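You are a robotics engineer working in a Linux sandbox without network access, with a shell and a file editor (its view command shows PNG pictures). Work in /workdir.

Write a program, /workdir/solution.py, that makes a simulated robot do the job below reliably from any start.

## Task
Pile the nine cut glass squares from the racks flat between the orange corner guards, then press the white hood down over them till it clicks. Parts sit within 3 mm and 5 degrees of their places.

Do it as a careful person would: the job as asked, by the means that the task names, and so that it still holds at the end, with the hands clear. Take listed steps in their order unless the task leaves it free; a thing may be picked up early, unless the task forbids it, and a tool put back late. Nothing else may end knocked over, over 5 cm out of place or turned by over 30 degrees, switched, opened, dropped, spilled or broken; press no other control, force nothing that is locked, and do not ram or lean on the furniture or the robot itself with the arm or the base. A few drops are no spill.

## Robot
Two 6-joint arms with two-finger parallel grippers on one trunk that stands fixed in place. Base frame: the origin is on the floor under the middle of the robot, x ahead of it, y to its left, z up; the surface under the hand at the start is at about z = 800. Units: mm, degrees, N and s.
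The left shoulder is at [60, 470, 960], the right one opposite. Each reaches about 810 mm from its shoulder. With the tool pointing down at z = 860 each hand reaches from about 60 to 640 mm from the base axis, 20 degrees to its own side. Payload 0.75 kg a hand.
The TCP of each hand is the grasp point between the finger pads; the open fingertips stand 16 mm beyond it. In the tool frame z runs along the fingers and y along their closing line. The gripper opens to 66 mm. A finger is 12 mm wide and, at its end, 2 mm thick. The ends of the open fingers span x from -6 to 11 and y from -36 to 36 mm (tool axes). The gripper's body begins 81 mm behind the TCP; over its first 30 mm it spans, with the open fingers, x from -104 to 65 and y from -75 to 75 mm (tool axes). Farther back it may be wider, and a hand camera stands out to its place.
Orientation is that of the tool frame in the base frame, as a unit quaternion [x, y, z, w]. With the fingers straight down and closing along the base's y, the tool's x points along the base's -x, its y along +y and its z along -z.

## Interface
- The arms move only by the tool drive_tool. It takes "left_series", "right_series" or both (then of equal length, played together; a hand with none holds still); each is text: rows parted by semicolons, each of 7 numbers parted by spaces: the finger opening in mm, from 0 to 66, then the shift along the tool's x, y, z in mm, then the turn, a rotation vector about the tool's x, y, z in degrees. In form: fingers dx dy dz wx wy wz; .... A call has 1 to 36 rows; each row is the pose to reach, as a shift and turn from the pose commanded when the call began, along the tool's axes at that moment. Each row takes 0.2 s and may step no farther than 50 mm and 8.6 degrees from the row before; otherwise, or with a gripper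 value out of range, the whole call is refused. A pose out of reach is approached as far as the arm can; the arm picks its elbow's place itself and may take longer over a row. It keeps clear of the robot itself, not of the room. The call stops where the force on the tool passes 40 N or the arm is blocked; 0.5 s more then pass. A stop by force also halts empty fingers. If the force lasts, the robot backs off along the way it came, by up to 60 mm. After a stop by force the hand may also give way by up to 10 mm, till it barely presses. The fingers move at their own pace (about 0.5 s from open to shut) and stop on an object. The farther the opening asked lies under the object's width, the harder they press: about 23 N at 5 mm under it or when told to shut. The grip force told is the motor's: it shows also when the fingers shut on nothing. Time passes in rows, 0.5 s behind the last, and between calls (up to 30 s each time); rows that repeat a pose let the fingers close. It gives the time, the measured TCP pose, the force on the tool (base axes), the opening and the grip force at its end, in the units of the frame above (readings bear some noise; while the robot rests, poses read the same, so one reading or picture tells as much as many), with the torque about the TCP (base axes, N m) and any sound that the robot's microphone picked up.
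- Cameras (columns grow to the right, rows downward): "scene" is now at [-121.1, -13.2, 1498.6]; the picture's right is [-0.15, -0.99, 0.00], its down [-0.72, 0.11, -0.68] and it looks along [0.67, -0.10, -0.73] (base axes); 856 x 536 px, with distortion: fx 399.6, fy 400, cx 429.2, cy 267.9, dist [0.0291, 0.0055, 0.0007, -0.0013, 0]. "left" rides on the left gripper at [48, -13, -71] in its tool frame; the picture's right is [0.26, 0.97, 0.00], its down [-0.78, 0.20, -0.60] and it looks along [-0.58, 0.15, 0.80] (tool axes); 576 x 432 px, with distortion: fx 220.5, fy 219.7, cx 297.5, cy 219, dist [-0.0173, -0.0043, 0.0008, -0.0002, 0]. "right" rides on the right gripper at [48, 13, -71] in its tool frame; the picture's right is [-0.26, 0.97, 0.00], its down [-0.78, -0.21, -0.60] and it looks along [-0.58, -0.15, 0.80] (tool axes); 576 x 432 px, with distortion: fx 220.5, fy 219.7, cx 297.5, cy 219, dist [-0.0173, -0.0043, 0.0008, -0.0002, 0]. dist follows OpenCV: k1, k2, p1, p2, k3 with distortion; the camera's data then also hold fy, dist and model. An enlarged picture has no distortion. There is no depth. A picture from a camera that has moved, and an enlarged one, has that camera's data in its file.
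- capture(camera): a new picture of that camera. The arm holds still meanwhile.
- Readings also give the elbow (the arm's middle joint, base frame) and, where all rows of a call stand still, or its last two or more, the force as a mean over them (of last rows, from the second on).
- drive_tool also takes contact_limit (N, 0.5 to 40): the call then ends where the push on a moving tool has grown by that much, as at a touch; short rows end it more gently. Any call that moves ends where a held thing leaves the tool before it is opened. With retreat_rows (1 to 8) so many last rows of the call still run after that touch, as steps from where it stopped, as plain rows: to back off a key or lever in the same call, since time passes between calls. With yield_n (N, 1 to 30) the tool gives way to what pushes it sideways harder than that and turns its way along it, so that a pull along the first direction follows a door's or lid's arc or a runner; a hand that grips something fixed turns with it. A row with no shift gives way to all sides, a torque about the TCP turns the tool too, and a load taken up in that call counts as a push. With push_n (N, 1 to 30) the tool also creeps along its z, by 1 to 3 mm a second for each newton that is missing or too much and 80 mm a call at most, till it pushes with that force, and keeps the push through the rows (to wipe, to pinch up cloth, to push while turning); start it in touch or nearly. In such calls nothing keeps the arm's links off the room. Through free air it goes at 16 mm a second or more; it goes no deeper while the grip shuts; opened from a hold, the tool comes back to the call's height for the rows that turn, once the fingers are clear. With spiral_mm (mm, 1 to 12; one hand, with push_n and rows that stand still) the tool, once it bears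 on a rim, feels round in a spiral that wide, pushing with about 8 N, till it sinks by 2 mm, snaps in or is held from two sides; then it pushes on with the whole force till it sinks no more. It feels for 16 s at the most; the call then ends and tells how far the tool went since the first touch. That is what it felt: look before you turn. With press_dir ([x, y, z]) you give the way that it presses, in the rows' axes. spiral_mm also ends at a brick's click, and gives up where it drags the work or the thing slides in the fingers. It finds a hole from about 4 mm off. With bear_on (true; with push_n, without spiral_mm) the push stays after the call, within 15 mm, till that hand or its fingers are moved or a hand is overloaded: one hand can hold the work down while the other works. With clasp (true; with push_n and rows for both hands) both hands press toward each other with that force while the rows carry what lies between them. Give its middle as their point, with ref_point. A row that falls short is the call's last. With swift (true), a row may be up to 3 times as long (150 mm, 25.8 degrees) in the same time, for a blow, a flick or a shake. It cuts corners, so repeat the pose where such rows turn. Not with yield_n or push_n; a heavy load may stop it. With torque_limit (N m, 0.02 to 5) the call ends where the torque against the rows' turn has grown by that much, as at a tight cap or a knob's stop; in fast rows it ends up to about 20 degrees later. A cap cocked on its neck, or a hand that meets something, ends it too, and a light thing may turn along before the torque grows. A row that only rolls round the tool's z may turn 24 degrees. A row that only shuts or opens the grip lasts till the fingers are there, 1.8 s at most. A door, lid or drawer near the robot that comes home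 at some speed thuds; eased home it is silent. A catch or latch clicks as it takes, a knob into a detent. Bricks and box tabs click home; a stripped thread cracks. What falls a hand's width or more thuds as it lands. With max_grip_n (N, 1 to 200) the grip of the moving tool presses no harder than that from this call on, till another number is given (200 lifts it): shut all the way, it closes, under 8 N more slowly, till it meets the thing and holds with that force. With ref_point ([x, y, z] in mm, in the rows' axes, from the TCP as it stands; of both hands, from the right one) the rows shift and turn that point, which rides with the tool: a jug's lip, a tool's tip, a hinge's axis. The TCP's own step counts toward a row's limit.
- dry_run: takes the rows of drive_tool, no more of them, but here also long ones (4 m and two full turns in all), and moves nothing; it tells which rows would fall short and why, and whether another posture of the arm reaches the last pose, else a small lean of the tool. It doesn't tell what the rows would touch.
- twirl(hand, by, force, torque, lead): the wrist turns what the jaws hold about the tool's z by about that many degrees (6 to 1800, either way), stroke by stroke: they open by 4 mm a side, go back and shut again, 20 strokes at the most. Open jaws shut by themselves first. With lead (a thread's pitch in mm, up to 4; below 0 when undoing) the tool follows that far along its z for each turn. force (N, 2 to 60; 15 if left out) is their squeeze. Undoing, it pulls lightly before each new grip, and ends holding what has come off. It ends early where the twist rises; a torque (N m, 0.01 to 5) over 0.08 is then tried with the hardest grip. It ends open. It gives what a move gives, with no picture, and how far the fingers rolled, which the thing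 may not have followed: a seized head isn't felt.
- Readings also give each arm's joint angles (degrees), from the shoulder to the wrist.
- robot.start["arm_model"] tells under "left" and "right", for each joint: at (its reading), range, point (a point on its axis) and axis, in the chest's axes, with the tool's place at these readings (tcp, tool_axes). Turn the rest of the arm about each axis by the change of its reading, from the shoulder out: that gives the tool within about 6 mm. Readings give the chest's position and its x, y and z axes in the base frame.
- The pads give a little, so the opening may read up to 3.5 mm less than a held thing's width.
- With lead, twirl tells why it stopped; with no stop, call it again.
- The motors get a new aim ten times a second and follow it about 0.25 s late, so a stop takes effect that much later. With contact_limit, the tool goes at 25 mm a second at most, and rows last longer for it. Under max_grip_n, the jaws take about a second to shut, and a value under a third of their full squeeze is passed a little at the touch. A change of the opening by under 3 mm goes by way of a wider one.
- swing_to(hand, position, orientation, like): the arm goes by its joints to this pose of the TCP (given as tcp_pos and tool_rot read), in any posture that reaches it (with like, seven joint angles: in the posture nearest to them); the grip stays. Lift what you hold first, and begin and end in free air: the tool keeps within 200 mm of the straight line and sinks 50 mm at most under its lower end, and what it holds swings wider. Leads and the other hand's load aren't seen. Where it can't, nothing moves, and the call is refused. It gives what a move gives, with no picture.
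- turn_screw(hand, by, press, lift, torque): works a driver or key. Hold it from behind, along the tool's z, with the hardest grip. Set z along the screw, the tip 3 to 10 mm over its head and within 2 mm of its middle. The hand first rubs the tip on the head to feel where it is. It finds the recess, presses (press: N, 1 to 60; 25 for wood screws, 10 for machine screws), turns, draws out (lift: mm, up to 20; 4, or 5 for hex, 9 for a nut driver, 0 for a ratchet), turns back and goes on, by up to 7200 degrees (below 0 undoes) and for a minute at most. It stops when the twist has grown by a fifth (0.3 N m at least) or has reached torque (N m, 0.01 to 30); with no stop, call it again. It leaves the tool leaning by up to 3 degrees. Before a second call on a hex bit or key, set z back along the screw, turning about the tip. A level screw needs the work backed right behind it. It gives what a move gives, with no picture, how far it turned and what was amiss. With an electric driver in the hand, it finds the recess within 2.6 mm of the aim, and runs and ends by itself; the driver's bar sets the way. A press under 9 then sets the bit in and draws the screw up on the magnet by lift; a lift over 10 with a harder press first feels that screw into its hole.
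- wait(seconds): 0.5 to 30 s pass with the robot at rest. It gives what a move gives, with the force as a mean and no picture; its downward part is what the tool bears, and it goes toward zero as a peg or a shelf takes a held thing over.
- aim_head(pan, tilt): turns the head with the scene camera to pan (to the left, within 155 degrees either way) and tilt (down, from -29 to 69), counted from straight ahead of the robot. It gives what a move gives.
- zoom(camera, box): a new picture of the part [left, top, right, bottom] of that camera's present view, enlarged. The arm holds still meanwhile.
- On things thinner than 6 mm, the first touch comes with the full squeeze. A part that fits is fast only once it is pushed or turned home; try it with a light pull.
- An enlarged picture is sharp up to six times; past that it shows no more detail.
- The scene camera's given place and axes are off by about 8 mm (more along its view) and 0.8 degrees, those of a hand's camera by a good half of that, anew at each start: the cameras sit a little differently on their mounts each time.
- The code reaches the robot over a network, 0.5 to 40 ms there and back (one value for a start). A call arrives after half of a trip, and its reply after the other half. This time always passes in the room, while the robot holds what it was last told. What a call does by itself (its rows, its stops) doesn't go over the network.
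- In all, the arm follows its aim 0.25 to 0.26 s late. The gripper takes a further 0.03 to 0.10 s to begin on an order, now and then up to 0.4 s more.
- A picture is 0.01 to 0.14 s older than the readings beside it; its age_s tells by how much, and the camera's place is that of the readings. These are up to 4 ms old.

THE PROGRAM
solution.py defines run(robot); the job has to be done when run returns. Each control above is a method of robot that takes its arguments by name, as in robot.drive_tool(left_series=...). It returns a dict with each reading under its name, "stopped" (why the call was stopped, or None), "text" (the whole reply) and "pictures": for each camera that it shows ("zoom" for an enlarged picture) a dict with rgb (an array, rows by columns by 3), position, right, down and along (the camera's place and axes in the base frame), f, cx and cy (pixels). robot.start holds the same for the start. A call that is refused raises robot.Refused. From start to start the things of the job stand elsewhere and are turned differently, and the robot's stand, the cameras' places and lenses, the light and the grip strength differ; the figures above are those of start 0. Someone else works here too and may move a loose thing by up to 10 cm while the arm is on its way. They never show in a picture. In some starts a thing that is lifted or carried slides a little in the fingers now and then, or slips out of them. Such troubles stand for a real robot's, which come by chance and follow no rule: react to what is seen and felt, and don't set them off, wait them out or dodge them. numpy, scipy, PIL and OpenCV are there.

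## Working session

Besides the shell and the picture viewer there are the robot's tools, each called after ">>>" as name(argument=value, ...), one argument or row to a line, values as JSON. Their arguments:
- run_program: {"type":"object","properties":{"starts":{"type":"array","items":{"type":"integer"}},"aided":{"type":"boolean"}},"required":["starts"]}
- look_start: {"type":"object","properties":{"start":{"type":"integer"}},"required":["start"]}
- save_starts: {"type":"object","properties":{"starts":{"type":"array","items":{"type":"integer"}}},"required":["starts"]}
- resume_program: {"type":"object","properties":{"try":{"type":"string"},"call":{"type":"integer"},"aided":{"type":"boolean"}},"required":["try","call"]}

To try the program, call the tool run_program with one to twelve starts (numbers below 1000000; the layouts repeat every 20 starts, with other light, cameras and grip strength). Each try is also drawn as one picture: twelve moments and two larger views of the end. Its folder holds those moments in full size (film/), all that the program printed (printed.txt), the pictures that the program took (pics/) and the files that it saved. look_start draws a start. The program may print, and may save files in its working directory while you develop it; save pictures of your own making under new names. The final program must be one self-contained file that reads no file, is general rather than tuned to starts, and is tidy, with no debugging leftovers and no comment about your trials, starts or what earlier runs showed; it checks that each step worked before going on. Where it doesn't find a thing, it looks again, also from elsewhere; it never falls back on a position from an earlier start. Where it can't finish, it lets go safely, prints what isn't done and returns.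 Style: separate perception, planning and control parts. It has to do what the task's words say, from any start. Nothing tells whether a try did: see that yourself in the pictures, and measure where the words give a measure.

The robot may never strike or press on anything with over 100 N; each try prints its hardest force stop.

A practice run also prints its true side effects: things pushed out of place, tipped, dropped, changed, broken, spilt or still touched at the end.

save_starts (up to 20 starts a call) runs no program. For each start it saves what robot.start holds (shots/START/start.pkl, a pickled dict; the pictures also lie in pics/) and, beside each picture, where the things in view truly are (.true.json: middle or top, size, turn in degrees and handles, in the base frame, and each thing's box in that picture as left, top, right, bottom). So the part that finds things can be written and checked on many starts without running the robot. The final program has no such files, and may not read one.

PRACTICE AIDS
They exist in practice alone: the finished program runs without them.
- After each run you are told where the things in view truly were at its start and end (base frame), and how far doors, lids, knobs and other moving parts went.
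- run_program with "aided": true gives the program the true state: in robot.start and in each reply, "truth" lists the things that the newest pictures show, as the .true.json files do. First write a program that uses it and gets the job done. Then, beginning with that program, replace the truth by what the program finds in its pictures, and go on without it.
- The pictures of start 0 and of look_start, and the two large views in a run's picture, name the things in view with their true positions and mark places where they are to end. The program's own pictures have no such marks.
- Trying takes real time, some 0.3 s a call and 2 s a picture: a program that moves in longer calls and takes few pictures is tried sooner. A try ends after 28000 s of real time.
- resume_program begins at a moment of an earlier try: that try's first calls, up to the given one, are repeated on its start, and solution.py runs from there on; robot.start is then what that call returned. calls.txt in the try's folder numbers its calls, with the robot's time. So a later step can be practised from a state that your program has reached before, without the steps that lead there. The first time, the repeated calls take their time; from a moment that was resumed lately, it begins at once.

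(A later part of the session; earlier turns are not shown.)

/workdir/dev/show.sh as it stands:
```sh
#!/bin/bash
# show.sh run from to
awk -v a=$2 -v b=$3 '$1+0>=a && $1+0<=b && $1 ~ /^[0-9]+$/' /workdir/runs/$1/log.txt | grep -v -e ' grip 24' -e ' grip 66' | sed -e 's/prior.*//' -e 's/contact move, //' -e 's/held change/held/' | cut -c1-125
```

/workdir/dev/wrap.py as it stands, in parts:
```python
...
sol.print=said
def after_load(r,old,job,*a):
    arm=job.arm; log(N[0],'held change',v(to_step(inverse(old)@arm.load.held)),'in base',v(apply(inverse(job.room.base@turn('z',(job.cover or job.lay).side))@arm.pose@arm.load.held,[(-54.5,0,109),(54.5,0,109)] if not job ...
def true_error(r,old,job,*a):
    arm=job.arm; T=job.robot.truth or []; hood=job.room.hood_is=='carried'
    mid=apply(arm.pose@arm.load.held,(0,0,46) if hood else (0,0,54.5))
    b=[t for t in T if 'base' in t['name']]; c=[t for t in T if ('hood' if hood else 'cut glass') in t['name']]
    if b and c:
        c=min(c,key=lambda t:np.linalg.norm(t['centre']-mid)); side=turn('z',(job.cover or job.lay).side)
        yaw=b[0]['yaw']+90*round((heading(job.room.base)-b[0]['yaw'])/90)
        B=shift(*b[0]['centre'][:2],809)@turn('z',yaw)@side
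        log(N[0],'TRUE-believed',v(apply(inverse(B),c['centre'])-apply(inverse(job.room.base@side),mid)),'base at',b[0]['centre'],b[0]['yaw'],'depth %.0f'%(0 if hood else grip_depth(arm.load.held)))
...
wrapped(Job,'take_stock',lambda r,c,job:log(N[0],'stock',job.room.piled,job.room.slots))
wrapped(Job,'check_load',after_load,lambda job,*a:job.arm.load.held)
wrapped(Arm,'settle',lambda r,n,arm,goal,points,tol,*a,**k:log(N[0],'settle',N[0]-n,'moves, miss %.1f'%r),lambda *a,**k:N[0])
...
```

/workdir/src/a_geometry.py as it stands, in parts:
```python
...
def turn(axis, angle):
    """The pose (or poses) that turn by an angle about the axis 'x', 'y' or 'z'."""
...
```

>>> run_program(
  starts=[54,49,46],
  aided=true,
)

```text
start 54: the program ran to its end; ended at 86 s after 37 calls; force stops 0; side effects: pile square0 is still touched; picture: runs/031_start54/film.png
truly, at the start (base frame, mm): square packing base middle [334.0, -49.0, 858.0], turned 90.0 degrees; cut glass square middle [298.0, 192.0, 871.0], turned -90.0 degrees; cut glass square middle [334.0, 192.0, 871.0], turned -90.0 degrees; cut glass square middle [370.0, 192.0, 871.0], turned -90.0 degrees; cut glass square middle [406.0, 191.0, 871.0], turned -90.0 degrees; cut glass square middle [442.0, 191.0, 871.0], turned -90.0 degrees; cut glass square middle [478.0, 191.0, 871.0], turned -90.0 degrees; cut glass square middle [270.0, -208.0, 871.0], turned -90.0 degrees; cut glass square middle [306.0, -208.0, 871.0], turned -90.0 degrees; cut glass square middle [342.0, -208.0, 871.0], turned -90.0 degrees; white packing hood middle [461.0, -204.0, 855.0], turned -90.0 degrees; packing board middle [387.0, -9.0, 818.0], turned -90.0 degrees; second square of the single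 glass strip middle [361.0, -399.0, 802.0], turned -91.0 degrees; first square of the single glass strip middle [252.0, -397.0, 802.0], turned -91.0 degrees; top square of the stack middle [625.0, 266.0, 973.0], turned -89.0 degrees; stacked glass square middle [624.0, 267.0, 963.0], turned -90.0 degrees
truly, at the end (base frame, mm): square packing base middle [334.0, -49.0, 858.0], turned 90.0 degrees; cut glass square middle [344.0, -73.0, 953.0], turned 179.0 degrees; cut glass square middle [334.0, 192.0, 871.0], turned -90.0 degrees; cut glass square middle [370.0, 192.0, 871.0], turned -90.0 degrees; cut glass square middle [406.0, 191.0, 871.0], turned -90.0 degrees; cut glass square middle [442.0, 191.0, 871.0], turned -90.0 degrees; cut glass square middle [478.0, 191.0, 871.0], turned -90.0 degrees; cut glass square middle [270.0, -208.0, 871.0], turned -90.0 degrees; cut glass square middle [306.0, -208.0, 871.0], turned -90.0 degrees; cut glass square middle [342.0, -208.0, 871.0], turned -90.0 degrees; white packing hood middle [461.0, -204.0, 855.0], turned -90.0 degrees; packing board middle [387.0, -9.0, 818.0], turned -90.0 degrees; single glass square middle [258.0, -567.0, 802.0], turned -83.0 degrees; leaflet middle [693.0, -49.0, 933.0], turned -89.0 degrees; first square of the single glass strip middle [252.0, -397.0, 802.0], turned -91.0 degrees; second square of the single glass strip middle [361.0, -399.0, 802.0], turned -91.0 degrees
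crashed TypeError("<lambda>() got an unexpected keyword argument 'knocked'")

start 49: the program ran to its end; ended at 86 s after 38 calls; force stops 0; side effects: pile square0 is still touched; picture: runs/031_start49/film.png
truly, at the start (base frame, mm): square packing base middle [570.0, 162.0, 858.0], turned 26.0 degrees; cut glass square middle [406.0, 339.0, 871.0], turned -92.0 degrees; cut glass square middle [442.0, 338.0, 871.0], turned -92.0 degrees; cut glass square middle [478.0, 337.0, 871.0], turned -92.0 degrees; cut glass square middle [514.0, 336.0, 871.0], turned -92.0 degrees; cut glass square middle [550.0, 334.0, 871.0], turned -92.0 degrees; cut glass square middle [586.0, 333.0, 871.0], turned -92.0 degrees; cut glass square middle [366.0, -60.0, 871.0], turned -92.0 degrees; cut glass square middle [402.0, -61.0, 871.0], turned -92.0 degrees; cut glass square middle [438.0, -62.0, 871.0], turned -92.0 degrees; white packing hood middle [553.0, -31.0, 855.0], turned 163.0 degrees; single glass square middle [358.0, -467.0, 802.0], turned -83.0 degrees; first square of the left glass strip middle [606.0, -638.0, 802.0], turned -90.0 degrees; first square of the middle glass strip middle [606.0, -748.0, 802.0], turned -90.0 degrees; packing board middle [489.0, 136.0, 818.0], turned -92.0 degrees; first square of the single glass strip middle [352.0, -297.0, 802.0], turned -91.0 degrees
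truly, at the end (base frame, mm): square packing base middle [570.0, 162.0, 858.0], turned 26.0 degrees; cut glass square middle [579.0, 172.0, 941.0], turned -64.0 degrees; cut glass square middle [442.0, 338.0, 871.0], turned -92.0 degrees; cut glass square middle [478.0, 337.0, 871.0], turned -92.0 degrees; cut glass square middle [514.0, 336.0, 871.0], turned -92.0 degrees; cut glass square middle [550.0, 334.0, 871.0], turned -92.0 degrees; cut glass square middle [586.0, 333.0, 871.0], turned -92.0 degrees; cut glass square middle [366.0, -60.0, 871.0], turned -92.0 degrees; cut glass square middle [402.0, -61.0, 871.0], turned -92.0 degrees; cut glass square middle [438.0, -62.0, 871.0], turned -92.0 degrees; white packing hood middle [553.0, -31.0, 855.0], turned 163.0 degrees; packing board middle [489.0, 136.0, 818.0], turned -92.0 degrees; leaflet middle [780.0, 39.0, 933.0], turned -91.0 degrees; stacked glass square middle [724.0, 364.0, 953.0], turned -89.0 degrees; top square of the stack middle [725.0, 366.0, 973.0], turned -89.0 degrees; stacked glass square middle [722.0, 365.0, 938.0], turned -89.0 degrees
crashed TypeError("<lambda>() got an unexpected keyword argument 'knocked'")

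start 46: the program ran to its end; ended at 81 s after 34 calls; force stops 0; side effects: pile square0 is still touched; picture: runs/031_start46/film.png
truly, at the start (base frame, mm): square packing base middle [409.0, -43.0, 858.0], turned 16.0 degrees; cut glass square middle [282.0, 183.0, 871.0], turned -90.0 degrees; cut glass square middle [318.0, 183.0, 871.0], turned -90.0 degrees; cut glass square middle [354.0, 184.0, 871.0], turned -90.0 degrees; cut glass square middle [390.0, 184.0, 871.0], turned -90.0 degrees; cut glass square middle [426.0, 184.0, 871.0], turned -90.0 degrees; cut glass square middle [462.0, 185.0, 871.0], turned -90.0 degrees; cut glass square middle [260.0, -217.0, 871.0], turned -90.0 degrees; cut glass square middle [296.0, -217.0, 871.0], turned -90.0 degrees; cut glass square middle [332.0, -217.0, 871.0], turned -90.0 degrees; white packing hood middle [451.0, -211.0, 855.0], turned -90.0 degrees; packing board middle [374.0, -16.0, 818.0], turned -90.0 degrees; first square of the single glass strip middle [252.0, -397.0, 802.0], turned -91.0 degrees; top square of the stack middle [625.0, 265.0, 973.0], turned -89.0 degrees; stacked glass square middle [624.0, 267.0, 963.0], turned -90.0 degrees; stacked glass square middle [627.0, 265.0, 968.0], turned -90.0 degrees
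truly, at the end (base frame, mm): square packing base middle [409.0, -43.0, 858.0], turned 16.0 degrees; cut glass square middle [426.0, -64.0, 953.0], turned -164.0 degrees; cut glass square middle [318.0, 183.0, 871.0], turned -90.0 degrees; cut glass square middle [354.0, 184.0, 871.0], turned -90.0 degrees; cut glass square middle [390.0, 184.0, 871.0], turned -90.0 degrees; cut glass square middle [426.0, 184.0, 871.0], turned -90.0 degrees; cut glass square middle [462.0, 185.0, 871.0], turned -90.0 degrees; cut glass square middle [260.0, -217.0, 871.0], turned -90.0 degrees; cut glass square middle [296.0, -217.0, 871.0], turned -90.0 degrees; cut glass square middle [332.0, -217.0, 871.0], turned -90.0 degrees; white packing hood middle [451.0, -211.0, 855.0], turned -90.0 degrees; packing board middle [374.0, -16.0, 818.0], turned -90.0 degrees; leaflet middle [694.0, -111.0, 933.0], turned -91.0 degrees; single glass square middle [258.0, -567.0, 802.0], turned -83.0 degrees; first square of the single glass strip middle [252.0, -397.0, 802.0], turned -91.0 degrees; stacked glass square middle [624.0, 264.0, 953.0], turned -89.0 degrees
crashed TypeError("<lambda>() got an unexpected keyword argument 'knocked'")
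```

```bash
cd /workdir && sed -i 's/def after_load(r,old,job,\*a):/def after_load(r,old,job,*a,**k):/; s/def true_error(r,old,job,\*a):/def true_error(r,old,job,*a,**k):/; s/after_load,lambda job,\*a:job.arm.load.held/after_load,lambda job,*a,**k:job.arm.load.held/' dev/wrap.py && grep -n "check_load\|def after_load\|def true_error" dev/wrap.py | cut -c1-140; python3 - <<'P'
s=open('dev/wrap.py').read()
s=s.replace("turn('z',(job.cover or job.lay).side)","turn('z',getattr(job.cover or job.lay,'side',0))")
open('dev/wrap.py','w').write(s)
P
head -8 runs/031_start54/log.txt | cut -c1-150; cp dev/faults.py solution.py
```

```text
40:def after_load(r,old,job,*a,**k):
42:def true_error(r,old,job,*a,**k):
51:wrapped(Job,'check_load',true_error)
54:wrapped(Job,'check_load',after_load,lambda job,*a,**k:job.arm.load.held)
2 grip 24.0 23.7
4 grip 66.0 65.8
5 finger [-0.2 0.0 -0.2 -0.4 -0.1 0.5] sup 0.98/166 z2 2 prior [1.6 1.6 1.6 0.5 0.5 0.5] 0.5s
5 finger [0.1 -0.2 -0.1 -0.3 -0.1 -0.1] sup 0.98/129 z2 1 prior [0.4 0.5 0.7 0.4 0.4 0.3] 0.7s
5 finger [-0.2 0.0 0.3 -0.1 0.0 0.0] sup 0.99/165 z2 0 prior [0.4 0.4 0.7 0.3 0.3 0.3] 0.4s
7 grip 24.0 24.0
9 grip 66.0 65.7
10 finger [0.0 -0.0 0.1 0.1 0.1 0.1] sup 0.95/131 z2 0 prior [1.6 1.7 1.6 0.5 0.5 0.5] 0.8s
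```

>>> run_program(
  starts=[54,49],
  aided=true,
)

```text
start 54: the program ran to its end; ended at 1100 s after 538 calls; force stops 0; side effects: none; picture: runs/032_start54/film.png
truly, at the start (base frame, mm): square packing base middle [334.0, -49.0, 858.0], turned 90.0 degrees; cut glass square middle [298.0, 192.0, 871.0], turned -90.0 degrees; cut glass square middle [334.0, 192.0, 871.0], turned -90.0 degrees; cut glass square middle [370.0, 192.0, 871.0], turned -90.0 degrees; cut glass square middle [406.0, 191.0, 871.0], turned -90.0 degrees; cut glass square middle [442.0, 191.0, 871.0], turned -90.0 degrees; cut glass square middle [478.0, 191.0, 871.0], turned -90.0 degrees; cut glass square middle [270.0, -208.0, 871.0], turned -90.0 degrees; cut glass square middle [306.0, -208.0, 871.0], turned -90.0 degrees; cut glass square middle [342.0, -208.0, 871.0], turned -90.0 degrees; white packing hood middle [461.0, -204.0, 855.0], turned -90.0 degrees; packing board middle [387.0, -9.0, 818.0], turned -90.0 degrees; second square of the single glass strip middle [361.0, -399.0, 802.0], turned -91.0 degrees; first square of the single glass strip middle [252.0, -397.0, 802.0], turned -91.0 degrees; top square of the stack middle [625.0, 266.0, 973.0], turned -89.0 degrees; stacked glass square middle [624.0, 267.0, 963.0], turned -90.0 degrees
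truly, at the end (base frame, mm): square packing base middle [335.0, -50.0, 858.0], turned 89.0 degrees; cut glass square middle [334.0, -51.0, 856.0], turned 179.0 degrees; cut glass square middle [336.0, -51.0, 861.0], turned -91.0 degrees; cut glass square middle [336.0, -49.0, 866.0], turned -1.0 degrees; cut glass square middle [336.0, -49.0, 871.0], turned 179.0 degrees; cut glass square middle [336.0, -49.0, 876.0], turned -1.0 degrees; cut glass square middle [334.0, -50.0, 881.0], turned -1.0 degrees; cut glass square middle [335.0, -49.0, 891.0], turned -91.0 degrees; cut glass square middle [337.0, -49.0, 896.0], turned -91.0 degrees; white packing hood middle [335.0, -50.0, 888.0], turned -91.0 degrees; single glass square middle [258.0, -567.0, 802.0], turned -83.0 degrees; first square of the single glass strip middle [252.0, -397.0, 802.0], turned -91.0 degrees; second square of the single glass strip middle [361.0, -399.0, 802.0], turned -91.0 degrees; third square of the single glass strip middle [470.0, -401.0, 802.0], turned -91.0 degrees
118 Setback: INJECTED lay.
124 Setback: INJECTED lay.
192 INJECTED slip
199 Setback: the load does not show between the fingers.
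255 INJECTED base moved
261 Setback: the base is not where it was.
318 INJECTED hood moved
320 Setback: the hood is not where it was.
372 Setback: INJECTED lay.
378 Setback: INJECTED lay.
491 Setback: INJECTED hood.
496 Setback: INJECTED hood.
538 Done: the panes lie flat between the guards and the hood has clicked home.

start 49: the program ran to its end; ended at 265 s after 115 calls; force stops 0; side effects: none; picture: runs/032_start49/film.png
truly, at the start (base frame, mm): square packing base middle [570.0, 162.0, 858.0], turned 26.0 degrees; cut glass square middle [406.0, 339.0, 871.0], turned -92.0 degrees; cut glass square middle [442.0, 338.0, 871.0], turned -92.0 degrees; cut glass square middle [478.0, 337.0, 871.0], turned -92.0 degrees; cut glass square middle [514.0, 336.0, 871.0], turned -92.0 degrees; cut glass square middle [550.0, 334.0, 871.0], turned -92.0 degrees; cut glass square middle [586.0, 333.0, 871.0], turned -92.0 degrees; cut glass square middle [366.0, -60.0, 871.0], turned -92.0 degrees; cut glass square middle [402.0, -61.0, 871.0], turned -92.0 degrees; cut glass square middle [438.0, -62.0, 871.0], turned -92.0 degrees; white packing hood middle [553.0, -31.0, 855.0], turned 163.0 degrees; single glass square middle [358.0, -467.0, 802.0], turned -83.0 degrees; first square of the left glass strip middle [606.0, -638.0, 802.0], turned -90.0 degrees; first square of the middle glass strip middle [606.0, -748.0, 802.0], turned -90.0 degrees; packing board middle [489.0, 136.0, 818.0], turned -92.0 degrees; first square of the single glass strip middle [352.0, -297.0, 802.0], turned -91.0 degrees
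truly, at the end (base frame, mm): square packing base middle [574.0, 159.0, 858.0], turned 30.0 degrees; cut glass square middle [406.0, 344.0, 871.0], turned -92.0 degrees; cut glass square middle [442.0, 338.0, 871.0], turned -92.0 degrees; cut glass square middle [478.0, 337.0, 871.0], turned -92.0 degrees; cut glass square middle [514.0, 336.0, 871.0], turned -92.0 degrees; cut glass square middle [550.0, 334.0, 871.0], turned -92.0 degrees; cut glass square middle [586.0, 333.0, 871.0], turned -92.0 degrees; cut glass square middle [366.0, -60.0, 871.0], turned -92.0 degrees; cut glass square middle [402.0, -61.0, 871.0], turned -92.0 degrees; cut glass square middle [438.0, -62.0, 871.0], turned -92.0 degrees; white packing hood middle [554.0, -31.0, 855.0], turned 163.0 degrees; single glass square middle [358.0, -467.0, 802.0], turned -83.0 degrees; first square of the single glass strip middle [352.0, -297.0, 802.0], turned -91.0 degrees; second square of the single glass strip middle [461.0, -299.0, 802.0], turned -91.0 degrees
38 Setback: the load does not show between the fingers.
56 Setback: the load does not show between the fingers.
78 Setback: the last pane does not lie flat.
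87 Setback: the last pane does not lie flat.
96 Setback: the last pane does not lie flat.
105 Setback: the last pane does not lie flat.
114 Setback: the last pane does not lie flat.
115 Not done: 0 of the 9 panes were seen to lie flat on the pile, and the hood is not known to be pressed home.
```

```bash
cd /workdir && python3 dev/brief.py 032_start54 | cut -c1-420; dev/show.sh 032_start49 25 80 | cut -c1-110; cd runs/032_start49; ls o0[2-7]* | tr '\n' ' '
```

```text
== 032_start54

15 #0 l -90,200,0,0,0 L270,0,60 32:base[-6, -4] 10 -0 9 -3 2 2 4 5 2 pile(1.0,0.99/146)
65 #1 l -54,200,0,-15,0 L0,0,60 9 -3 0 2 4 5 1 pile(1.7,0.99/148)
105 #2 l -18,200,180,0,0 <118 Setback: INJECTED lay.> <124 Setback: INJECTED lay.> -0 0 2 pile(1.6,0.99/148)
145 #2 l -18,200,0,0,0 L270,0,52 -1 1 4 5 3 pile(-0.2,0.98/150)
181 #3 l 18,200,180,0,0 <192 INJECTED slip> L270,180,52 199:pane?0.27/124 199:pane?0.35/114 199:pane?0.35/109 <199 Setback: the load does not show between the fingers.> 0 pile(-0.2,0.99/150)
211 #3 l 18,200,0,0,0 L270,0,52 0 1 3 5 1 pile(0.4,0.99/152)
245 #4 l 54,200,0,-15,0 <255 INJECTED base moved> L0,0,60 258:base?0.03/253 261:base?0.01/222 <261 Setback: the base is not where it was.> L270,180,60 0 2 3 5 1 pile(1.0,0.99/155)
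285 #5 l 90,200,0,-15,70 L270,180,60 0 2 3 5 -1 <318 INJECTED hood moved> pile(1.0,0.99/157) 320:hood?0.08/455 <320 Setback: the hood is not where it was.> 328:rack?0.48/650 pile(1.0,0.99/157)
330 #6 r -116,-200,180,0,0 L0,180,60 2 2 3 5 1 pile(1.3,0.99/160)
362 #7 r -80,-200,180,0,0 <372 Setback: INJECTED lay.> <378 Setback: INJECTED lay.> (5,-0,14) 1 (6,-0,13) 1 1 0 0 407:rack?0.36/650 pile(1.3,0.99/160)
409 #7 r -80,-200,180,0,70 L0,180,60 -0 0 3 4 1 pile(1.2,0.99/162)
437 #8 r -44,-200,180,0,0 L0,180,60 6 454:HELD[1, 0, 8, 0, -5, 0] 1 456:HELD[-1, 0, -6, 1, 3, 0] 6 461:HELD[0, 0, 0, 1, -4, 0] -0 463:HELD[0, 0, 0, -1, 4, 0] 1 -0 -1 (-3,2,3) (-3,2,4) 2 pile(0.8,0.99/164) C C270,0,0 <491 Setback: INJECTED hood.> 2 <496 Setback: INJECTED hood.> 2 1 3 506:hood?0.45/433 511:rack?0.14/649 pile(0.8,0.98/164) C C285,0,0 7 6 7 <533 drive_tool heard snap> 10 0 -0 <538 Done: the panes lie fla
25 pane [0.1 -0.1 -0.0 0.7 0.0 0.2] sup 1.00/127 z2 1 
26 LAY Lay(side=0, flip=0, tilt=45)
28 pane [0.3 0.0 0.1 -0.0 -0.0 -0.1] sup 0.99/185 z2 0 
28 pane [0.8 0.1 1.0 0.0 -0.1 -0.1] sup 0.98/173 z2 1 
28 pane [1.2 0.2 1.2 0.1 0.0 -0.0] sup 0.98/170 z2 1 
28 TRUE-believed [-2.4 0.8 -2.9] base at [570.0, 162.0, 858.0] 26.0 depth 21
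28 held [0.3 0.0 0.1 -0.0 -0.0 -0.1] in base [-8.1 -43.8 184.3 -7.9 65.2 184.1]
29 base [2.7 -3.0 1.3 -0.0 0.0 -0.1] sup 0.90/290 z2 2 
33 settle 3 moves, miss 1.1
34 pane [0.3 0.0 0.1 0.0 0.0 -0.1] sup 1.00/177 z2 0 
34 pane [0.6 0.2 1.0 0.1 0.0 -0.1] sup 1.00/169 z2 1 
34 pane [0.9 0.2 1.0 0.1 -0.3 -0.0] sup 1.00/167 z2 1 
34 TRUE-believed [1.4 -1.6 -2.1] base at [570.0, 162.0, 858.0] 26.0 depth 21
34 held [-0.0 0.0 -0.0 0.1 0.0 -0.0] in base [46.1 -47.5 107.3 46.4 61.5 107.6]
34 base [-0.1 0.2 0.2 -0.1 0.1 -0.0] sup 0.93/57 z2 0 
35 off [0.1 -1.7 4.5] 1.2 deg
37 off [-1.1 -5.2 6.8] 1.6 deg
38 pane [0.0 0.1 -0.0 -0.7 0.0 0.4] sup 0.28/242 z2 1 
38 pane [0.8 -0.0 -2.3 -0.7 0.2 0.3] sup 0.28/247 z2 2 
38 pane [-35.1 -0.0 9.1 -1.0 28.0 0.1] sup 0.56/150 z2 17 
38 SAID Setback: the load does not show between the fingers.
39 off [-1.0 -0.6 -1.4] 0.6 deg
43 rack [-1.0 -1.7 0.9 -0.0 0.1 0.1] sup 0.79/595 z2 1 
44 base [0.4 -0.1 -0.4 0.1 0.1 0.0] sup 0.92/203 z2 0 
45 hood [-0.2 -0.1 0.2 -0.0 -0.0 -0.0] sup 0.93/336 z2 0 
45 LAY Lay(side=0, flip=0, tilt=32)
47 pane [0.1 -0.5 0.2 -0.1 0.0 0.2] sup 0.66/192 z2 6 
47 pane [-1.8 0.1 7.7 0.3 0.6 0.9] sup 0.93/163 z2 9 
47 pane [0.1 0.1 9.2 0.2 8.4 -0.1] sup 0.97/185 z2 3 
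47 TRUE-believed [-0.5 7.6 -1.5] base at [575.0, 158.0, 858.0] 31.0 depth 13
47 held [-2.2 0.1 7.7 0.2 0.6 1.0] in base [-26.9 -45.5 172.0 -26.7 63.4 174.3]
48 base [1.0 -0.5 0.1 0.2 0.8 -0.1] sup 0.89/322 z2 4 
51 settle 2 moves, miss 1.1
52 pane [-0.2 -0.1 0.1 -0.0 0.0 0.2] sup 0.90/162 z2 1 
52 pane [-0.4 0.0 1.0 0.6 0.2 0.2] sup 0.81/154 z2 1 
52 pane [-0.6 0.0 1.5 -0.0 3.3 -0.2] sup 0.92/171 z2 0 
52 TRUE-believed [2.0 7.9 0.1] base at [575.0, 158.0, 858.0] 31.0 depth 13
52 held [-0.2 -0.1 0.1 -0.0 0.0 0.2] in base [47.9 -48.5 106.9 48.1 60.5 107.0]
52 base [0.0 -0.2 0.3 0.0 0.1 0.1] sup 0.75/92 z2 0 
53 off [0.3 0.0 4.6] 0.8 deg
55 off [-4.9 -6.5 3.8] 1.0 deg
56 pane [0.0 -0.0 0.0 -1.0 0.0 0.2] sup 0.24/213 z2 1 
56 pane [1.0 0.0 4.0 -1.2 0.2 -0.1] sup 0.25/211 z2 2 
56 pane [-42.2 -0.0 4.1 -0.3 25.2 -0.0] sup 0.56/139 z2 16 
56 SAID Setback: the load does not show between the fingers.
57 off [0.3 0.3 1.0] 0.8 deg
60 pane [-0.0 0.1 -0.1 1.0 0.1 0.4] sup 0.71/149 z2 2 
60 pane [1.0 -0.2 -1.9 0.8 0.4 0.4] sup 0.78/156 z2 3 
60 pane [1.1 -0.2 -0.2 0.7 8.1 -0.4] sup 0.88/168 z2 3 
60 TRUE-believed [-1.2 -2.9 1.6] base at [574.0, 159.0, 858.0] 30.0 depth 14
60 held [0.6 0.0 0.4 0.8 8.1 -0.6] in base [-73.2 212.1 149.7 -15.2 303.0 165.3]
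60 rack [-0.6 0.3 -1.4 0.1 0.3 -0.1] sup 0.83/234 z2 1 
62 pane [-0.0 0.1 -0.1 -1.2 0.0 -0.0] sup 0.97/184 z2 2 
62 pane [-0.0 -0.1 -0.9 -1.2 0.1 -0.1] sup 0.98/189 z2 2 
62 pane [0.0 -0.0 -0.6 -1.2 1.3 -0.3] sup 0.97/191 z2 2 
62 TRUE-believed [-2.4 -1.7 0.7] base at [574.0, 159.0, 858.0] 30.0 depth 14
62 held [-0.0 -0.0 -0.1 -1.2 0.0 -0.0] in base [-73.2 211.7 95.4 -15.7 303.0 111.3]
62 rack [0.0 2.2 -1.2 0.3 0.1 0.0] sup 0.81/355 z2 2 
64 settle 1 moves, miss 0.7
65 off [-0.5 -0.0 -1.2] 0.4 deg
66 off [0.4 0.4 2.3] 0.1 deg
68 off [0.0 -0.3 1.0] 0.4 deg
73 rack [-0.2 -0.4 0.4 -0.0 -0.0 0.1] sup 0.79/595 z2 0 
74 base [0.5 -0.2 -0.6 0.0 0.1 -0.1] sup 0.87/203 z2 0 
75 hood [-0.3 -0.1 0.3 -0.0 -0.0 -0.0] sup 0.96/336 z2 0 
76 rack [0.1 -0.1 0.2 -0.0 0.0 -0.0] sup 0.81/650 z2 0 
76 stock 1 [(-54.0, 200.0), (-18.0, 200.0), (18.0, 200.0), (54.0, 200.0), (90.0, 200.0), (-116.0, -200.0), (-8
77 base [0.2 0.0 -0.6 0.1 0.3 0.1] sup 0.93/282 z2 1 
77 pile [-0.2 -0.2 -2.1 -0.3 1.6 -0.3] sup 0.60/117 z2 1 
78 base [0.1 -0.0 -0.4 0.1 0.3 0.0] sup 0.93/282 z2 1 
78 pile [-0.2 -0.2 -2.0 -0.3 1.6 -0.3] sup 0.62/117 z2 1 
78 SAID Setback: the last pane does not lie flat.
o023_pane.jpg o025_pane.jpg o028_pane.jpg o029_base.jpg o034_base.jpg o034_pane.jpg o038_pane.jpg o043_rack.jpg o044_base.jpg o045_hood.jpg o047_pane.jpg o048_base.jpg o052_base.jpg o052_pane.jpg o056_pane.jpg o060_pane.jpg o060_rack.jpg o062_pane.jpg o062_rack.jpg o073_rack.jpg o074_base.jpg o075_hood.jpg o076_rack.jpg o077_base.jpg o077_pile.jpg o078_base.jpg o078_pile.jpg 
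```

```bash
cd /workdir; ls; wc -l src/*.py sol.py; cat build.sh; cat dev/plain.py; cat dev/faults.py
```

```text
__pycache__
build.sh
crop.py
dev
fit0.py
mont.py
pics
runs
shots
sol.py
solution.py
src
start0
tab.py
   208 src/a_geometry.py
   548 src/b_perception.py
   302 src/c_planning.py
   658 src/d_control.py
  1722 sol.py
  3438 total
#!/bin/bash
cd /workdir/src
python3 - <<'P'
import glob
open('/workdir/sol.py','w').write('\n\n\n'.join(open(f).read().strip('\n') for f in sorted(glob.glob('[a-z]_*.py')))+'\n')
P
import sys; sys.path.insert(0,'/workdir/dev')
from wrap import *
def run(robot): go(robot)
import sys; sys.path.insert(0,'/workdir/dev')
from wrap import *
import collections
CNT=collections.Counter()
def once(key,n=1):
    CNT[key]+=1; return CNT[key]<=n
_hold=Lay.holding
def holding(s,base,held,height,gap):
    b={0:7,1:-7,8:7}.get(JOB[0].room.piled,0) if JOB[0] and JOB[0].arm.load else 0
    return shift(*b*s.across(base))@_hold(s,base,held,height,gap)
Lay.holding=holding
_ch=Cover.holding
def cholding(s,base,held,height):
    b=6 if height>GUARD_TOP-19 and CNT['hb']<1 and CNT['hoodback']>2 else 0
    return shift(b,0,0)@_ch(s,base,held,height)
Cover.holding=cholding
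_sink=Arm.sink
def sink(s,goal):
    r=_sink(s,goal)
    if JOB[0].room.hood_is=='carried': CNT['hb']+=1
    return r
Arm.sink=sink
_lay=Job.lay_pane
def lay_pane(s):
    p=s.room.piled
    if p in(2,7) and once(('back',p),2): raise Trouble('INJECTED lay')
    if p==4 and once('base'):
        x=s.belief['base']; x+=(30,40,0,0,0,12); said('INJECTED base moved')
    return _lay(s)
lay_pane.__name__='lay_pane'; Job.lay_pane=lay_pane
_thr=Arm.through
def through(s,tools,speed,free=True):
    if s.load and JOB[0].room.piled==3 and JOB[0].step.__name__=='take_pane' and once('slip'):
        said('INJECTED slip'); _thr(s,[shift(z=8)@s.pose],speed); s.grip(12); _thr(s,[shift(z=25)@s.pose],speed); s.grip(0)
    return _thr(s,tools,speed,free)
Arm.through=through
_chk=Job.check_pile
def check_pile(s):
    if s.room.piled==6 and once('hood'):
        x=s.belief['hood']; x+=(-30,30,0,0,0,20); said('INJECTED hood moved')
    return _chk(s)
Job.check_pile=check_pile
_set=Job.set_hood
def set_hood(s):
    if once('hoodback',2): raise Trouble('INJECTED hood')
    return _set(s)
Job.set_hood=set_hood
def run(robot): go(robot)
```

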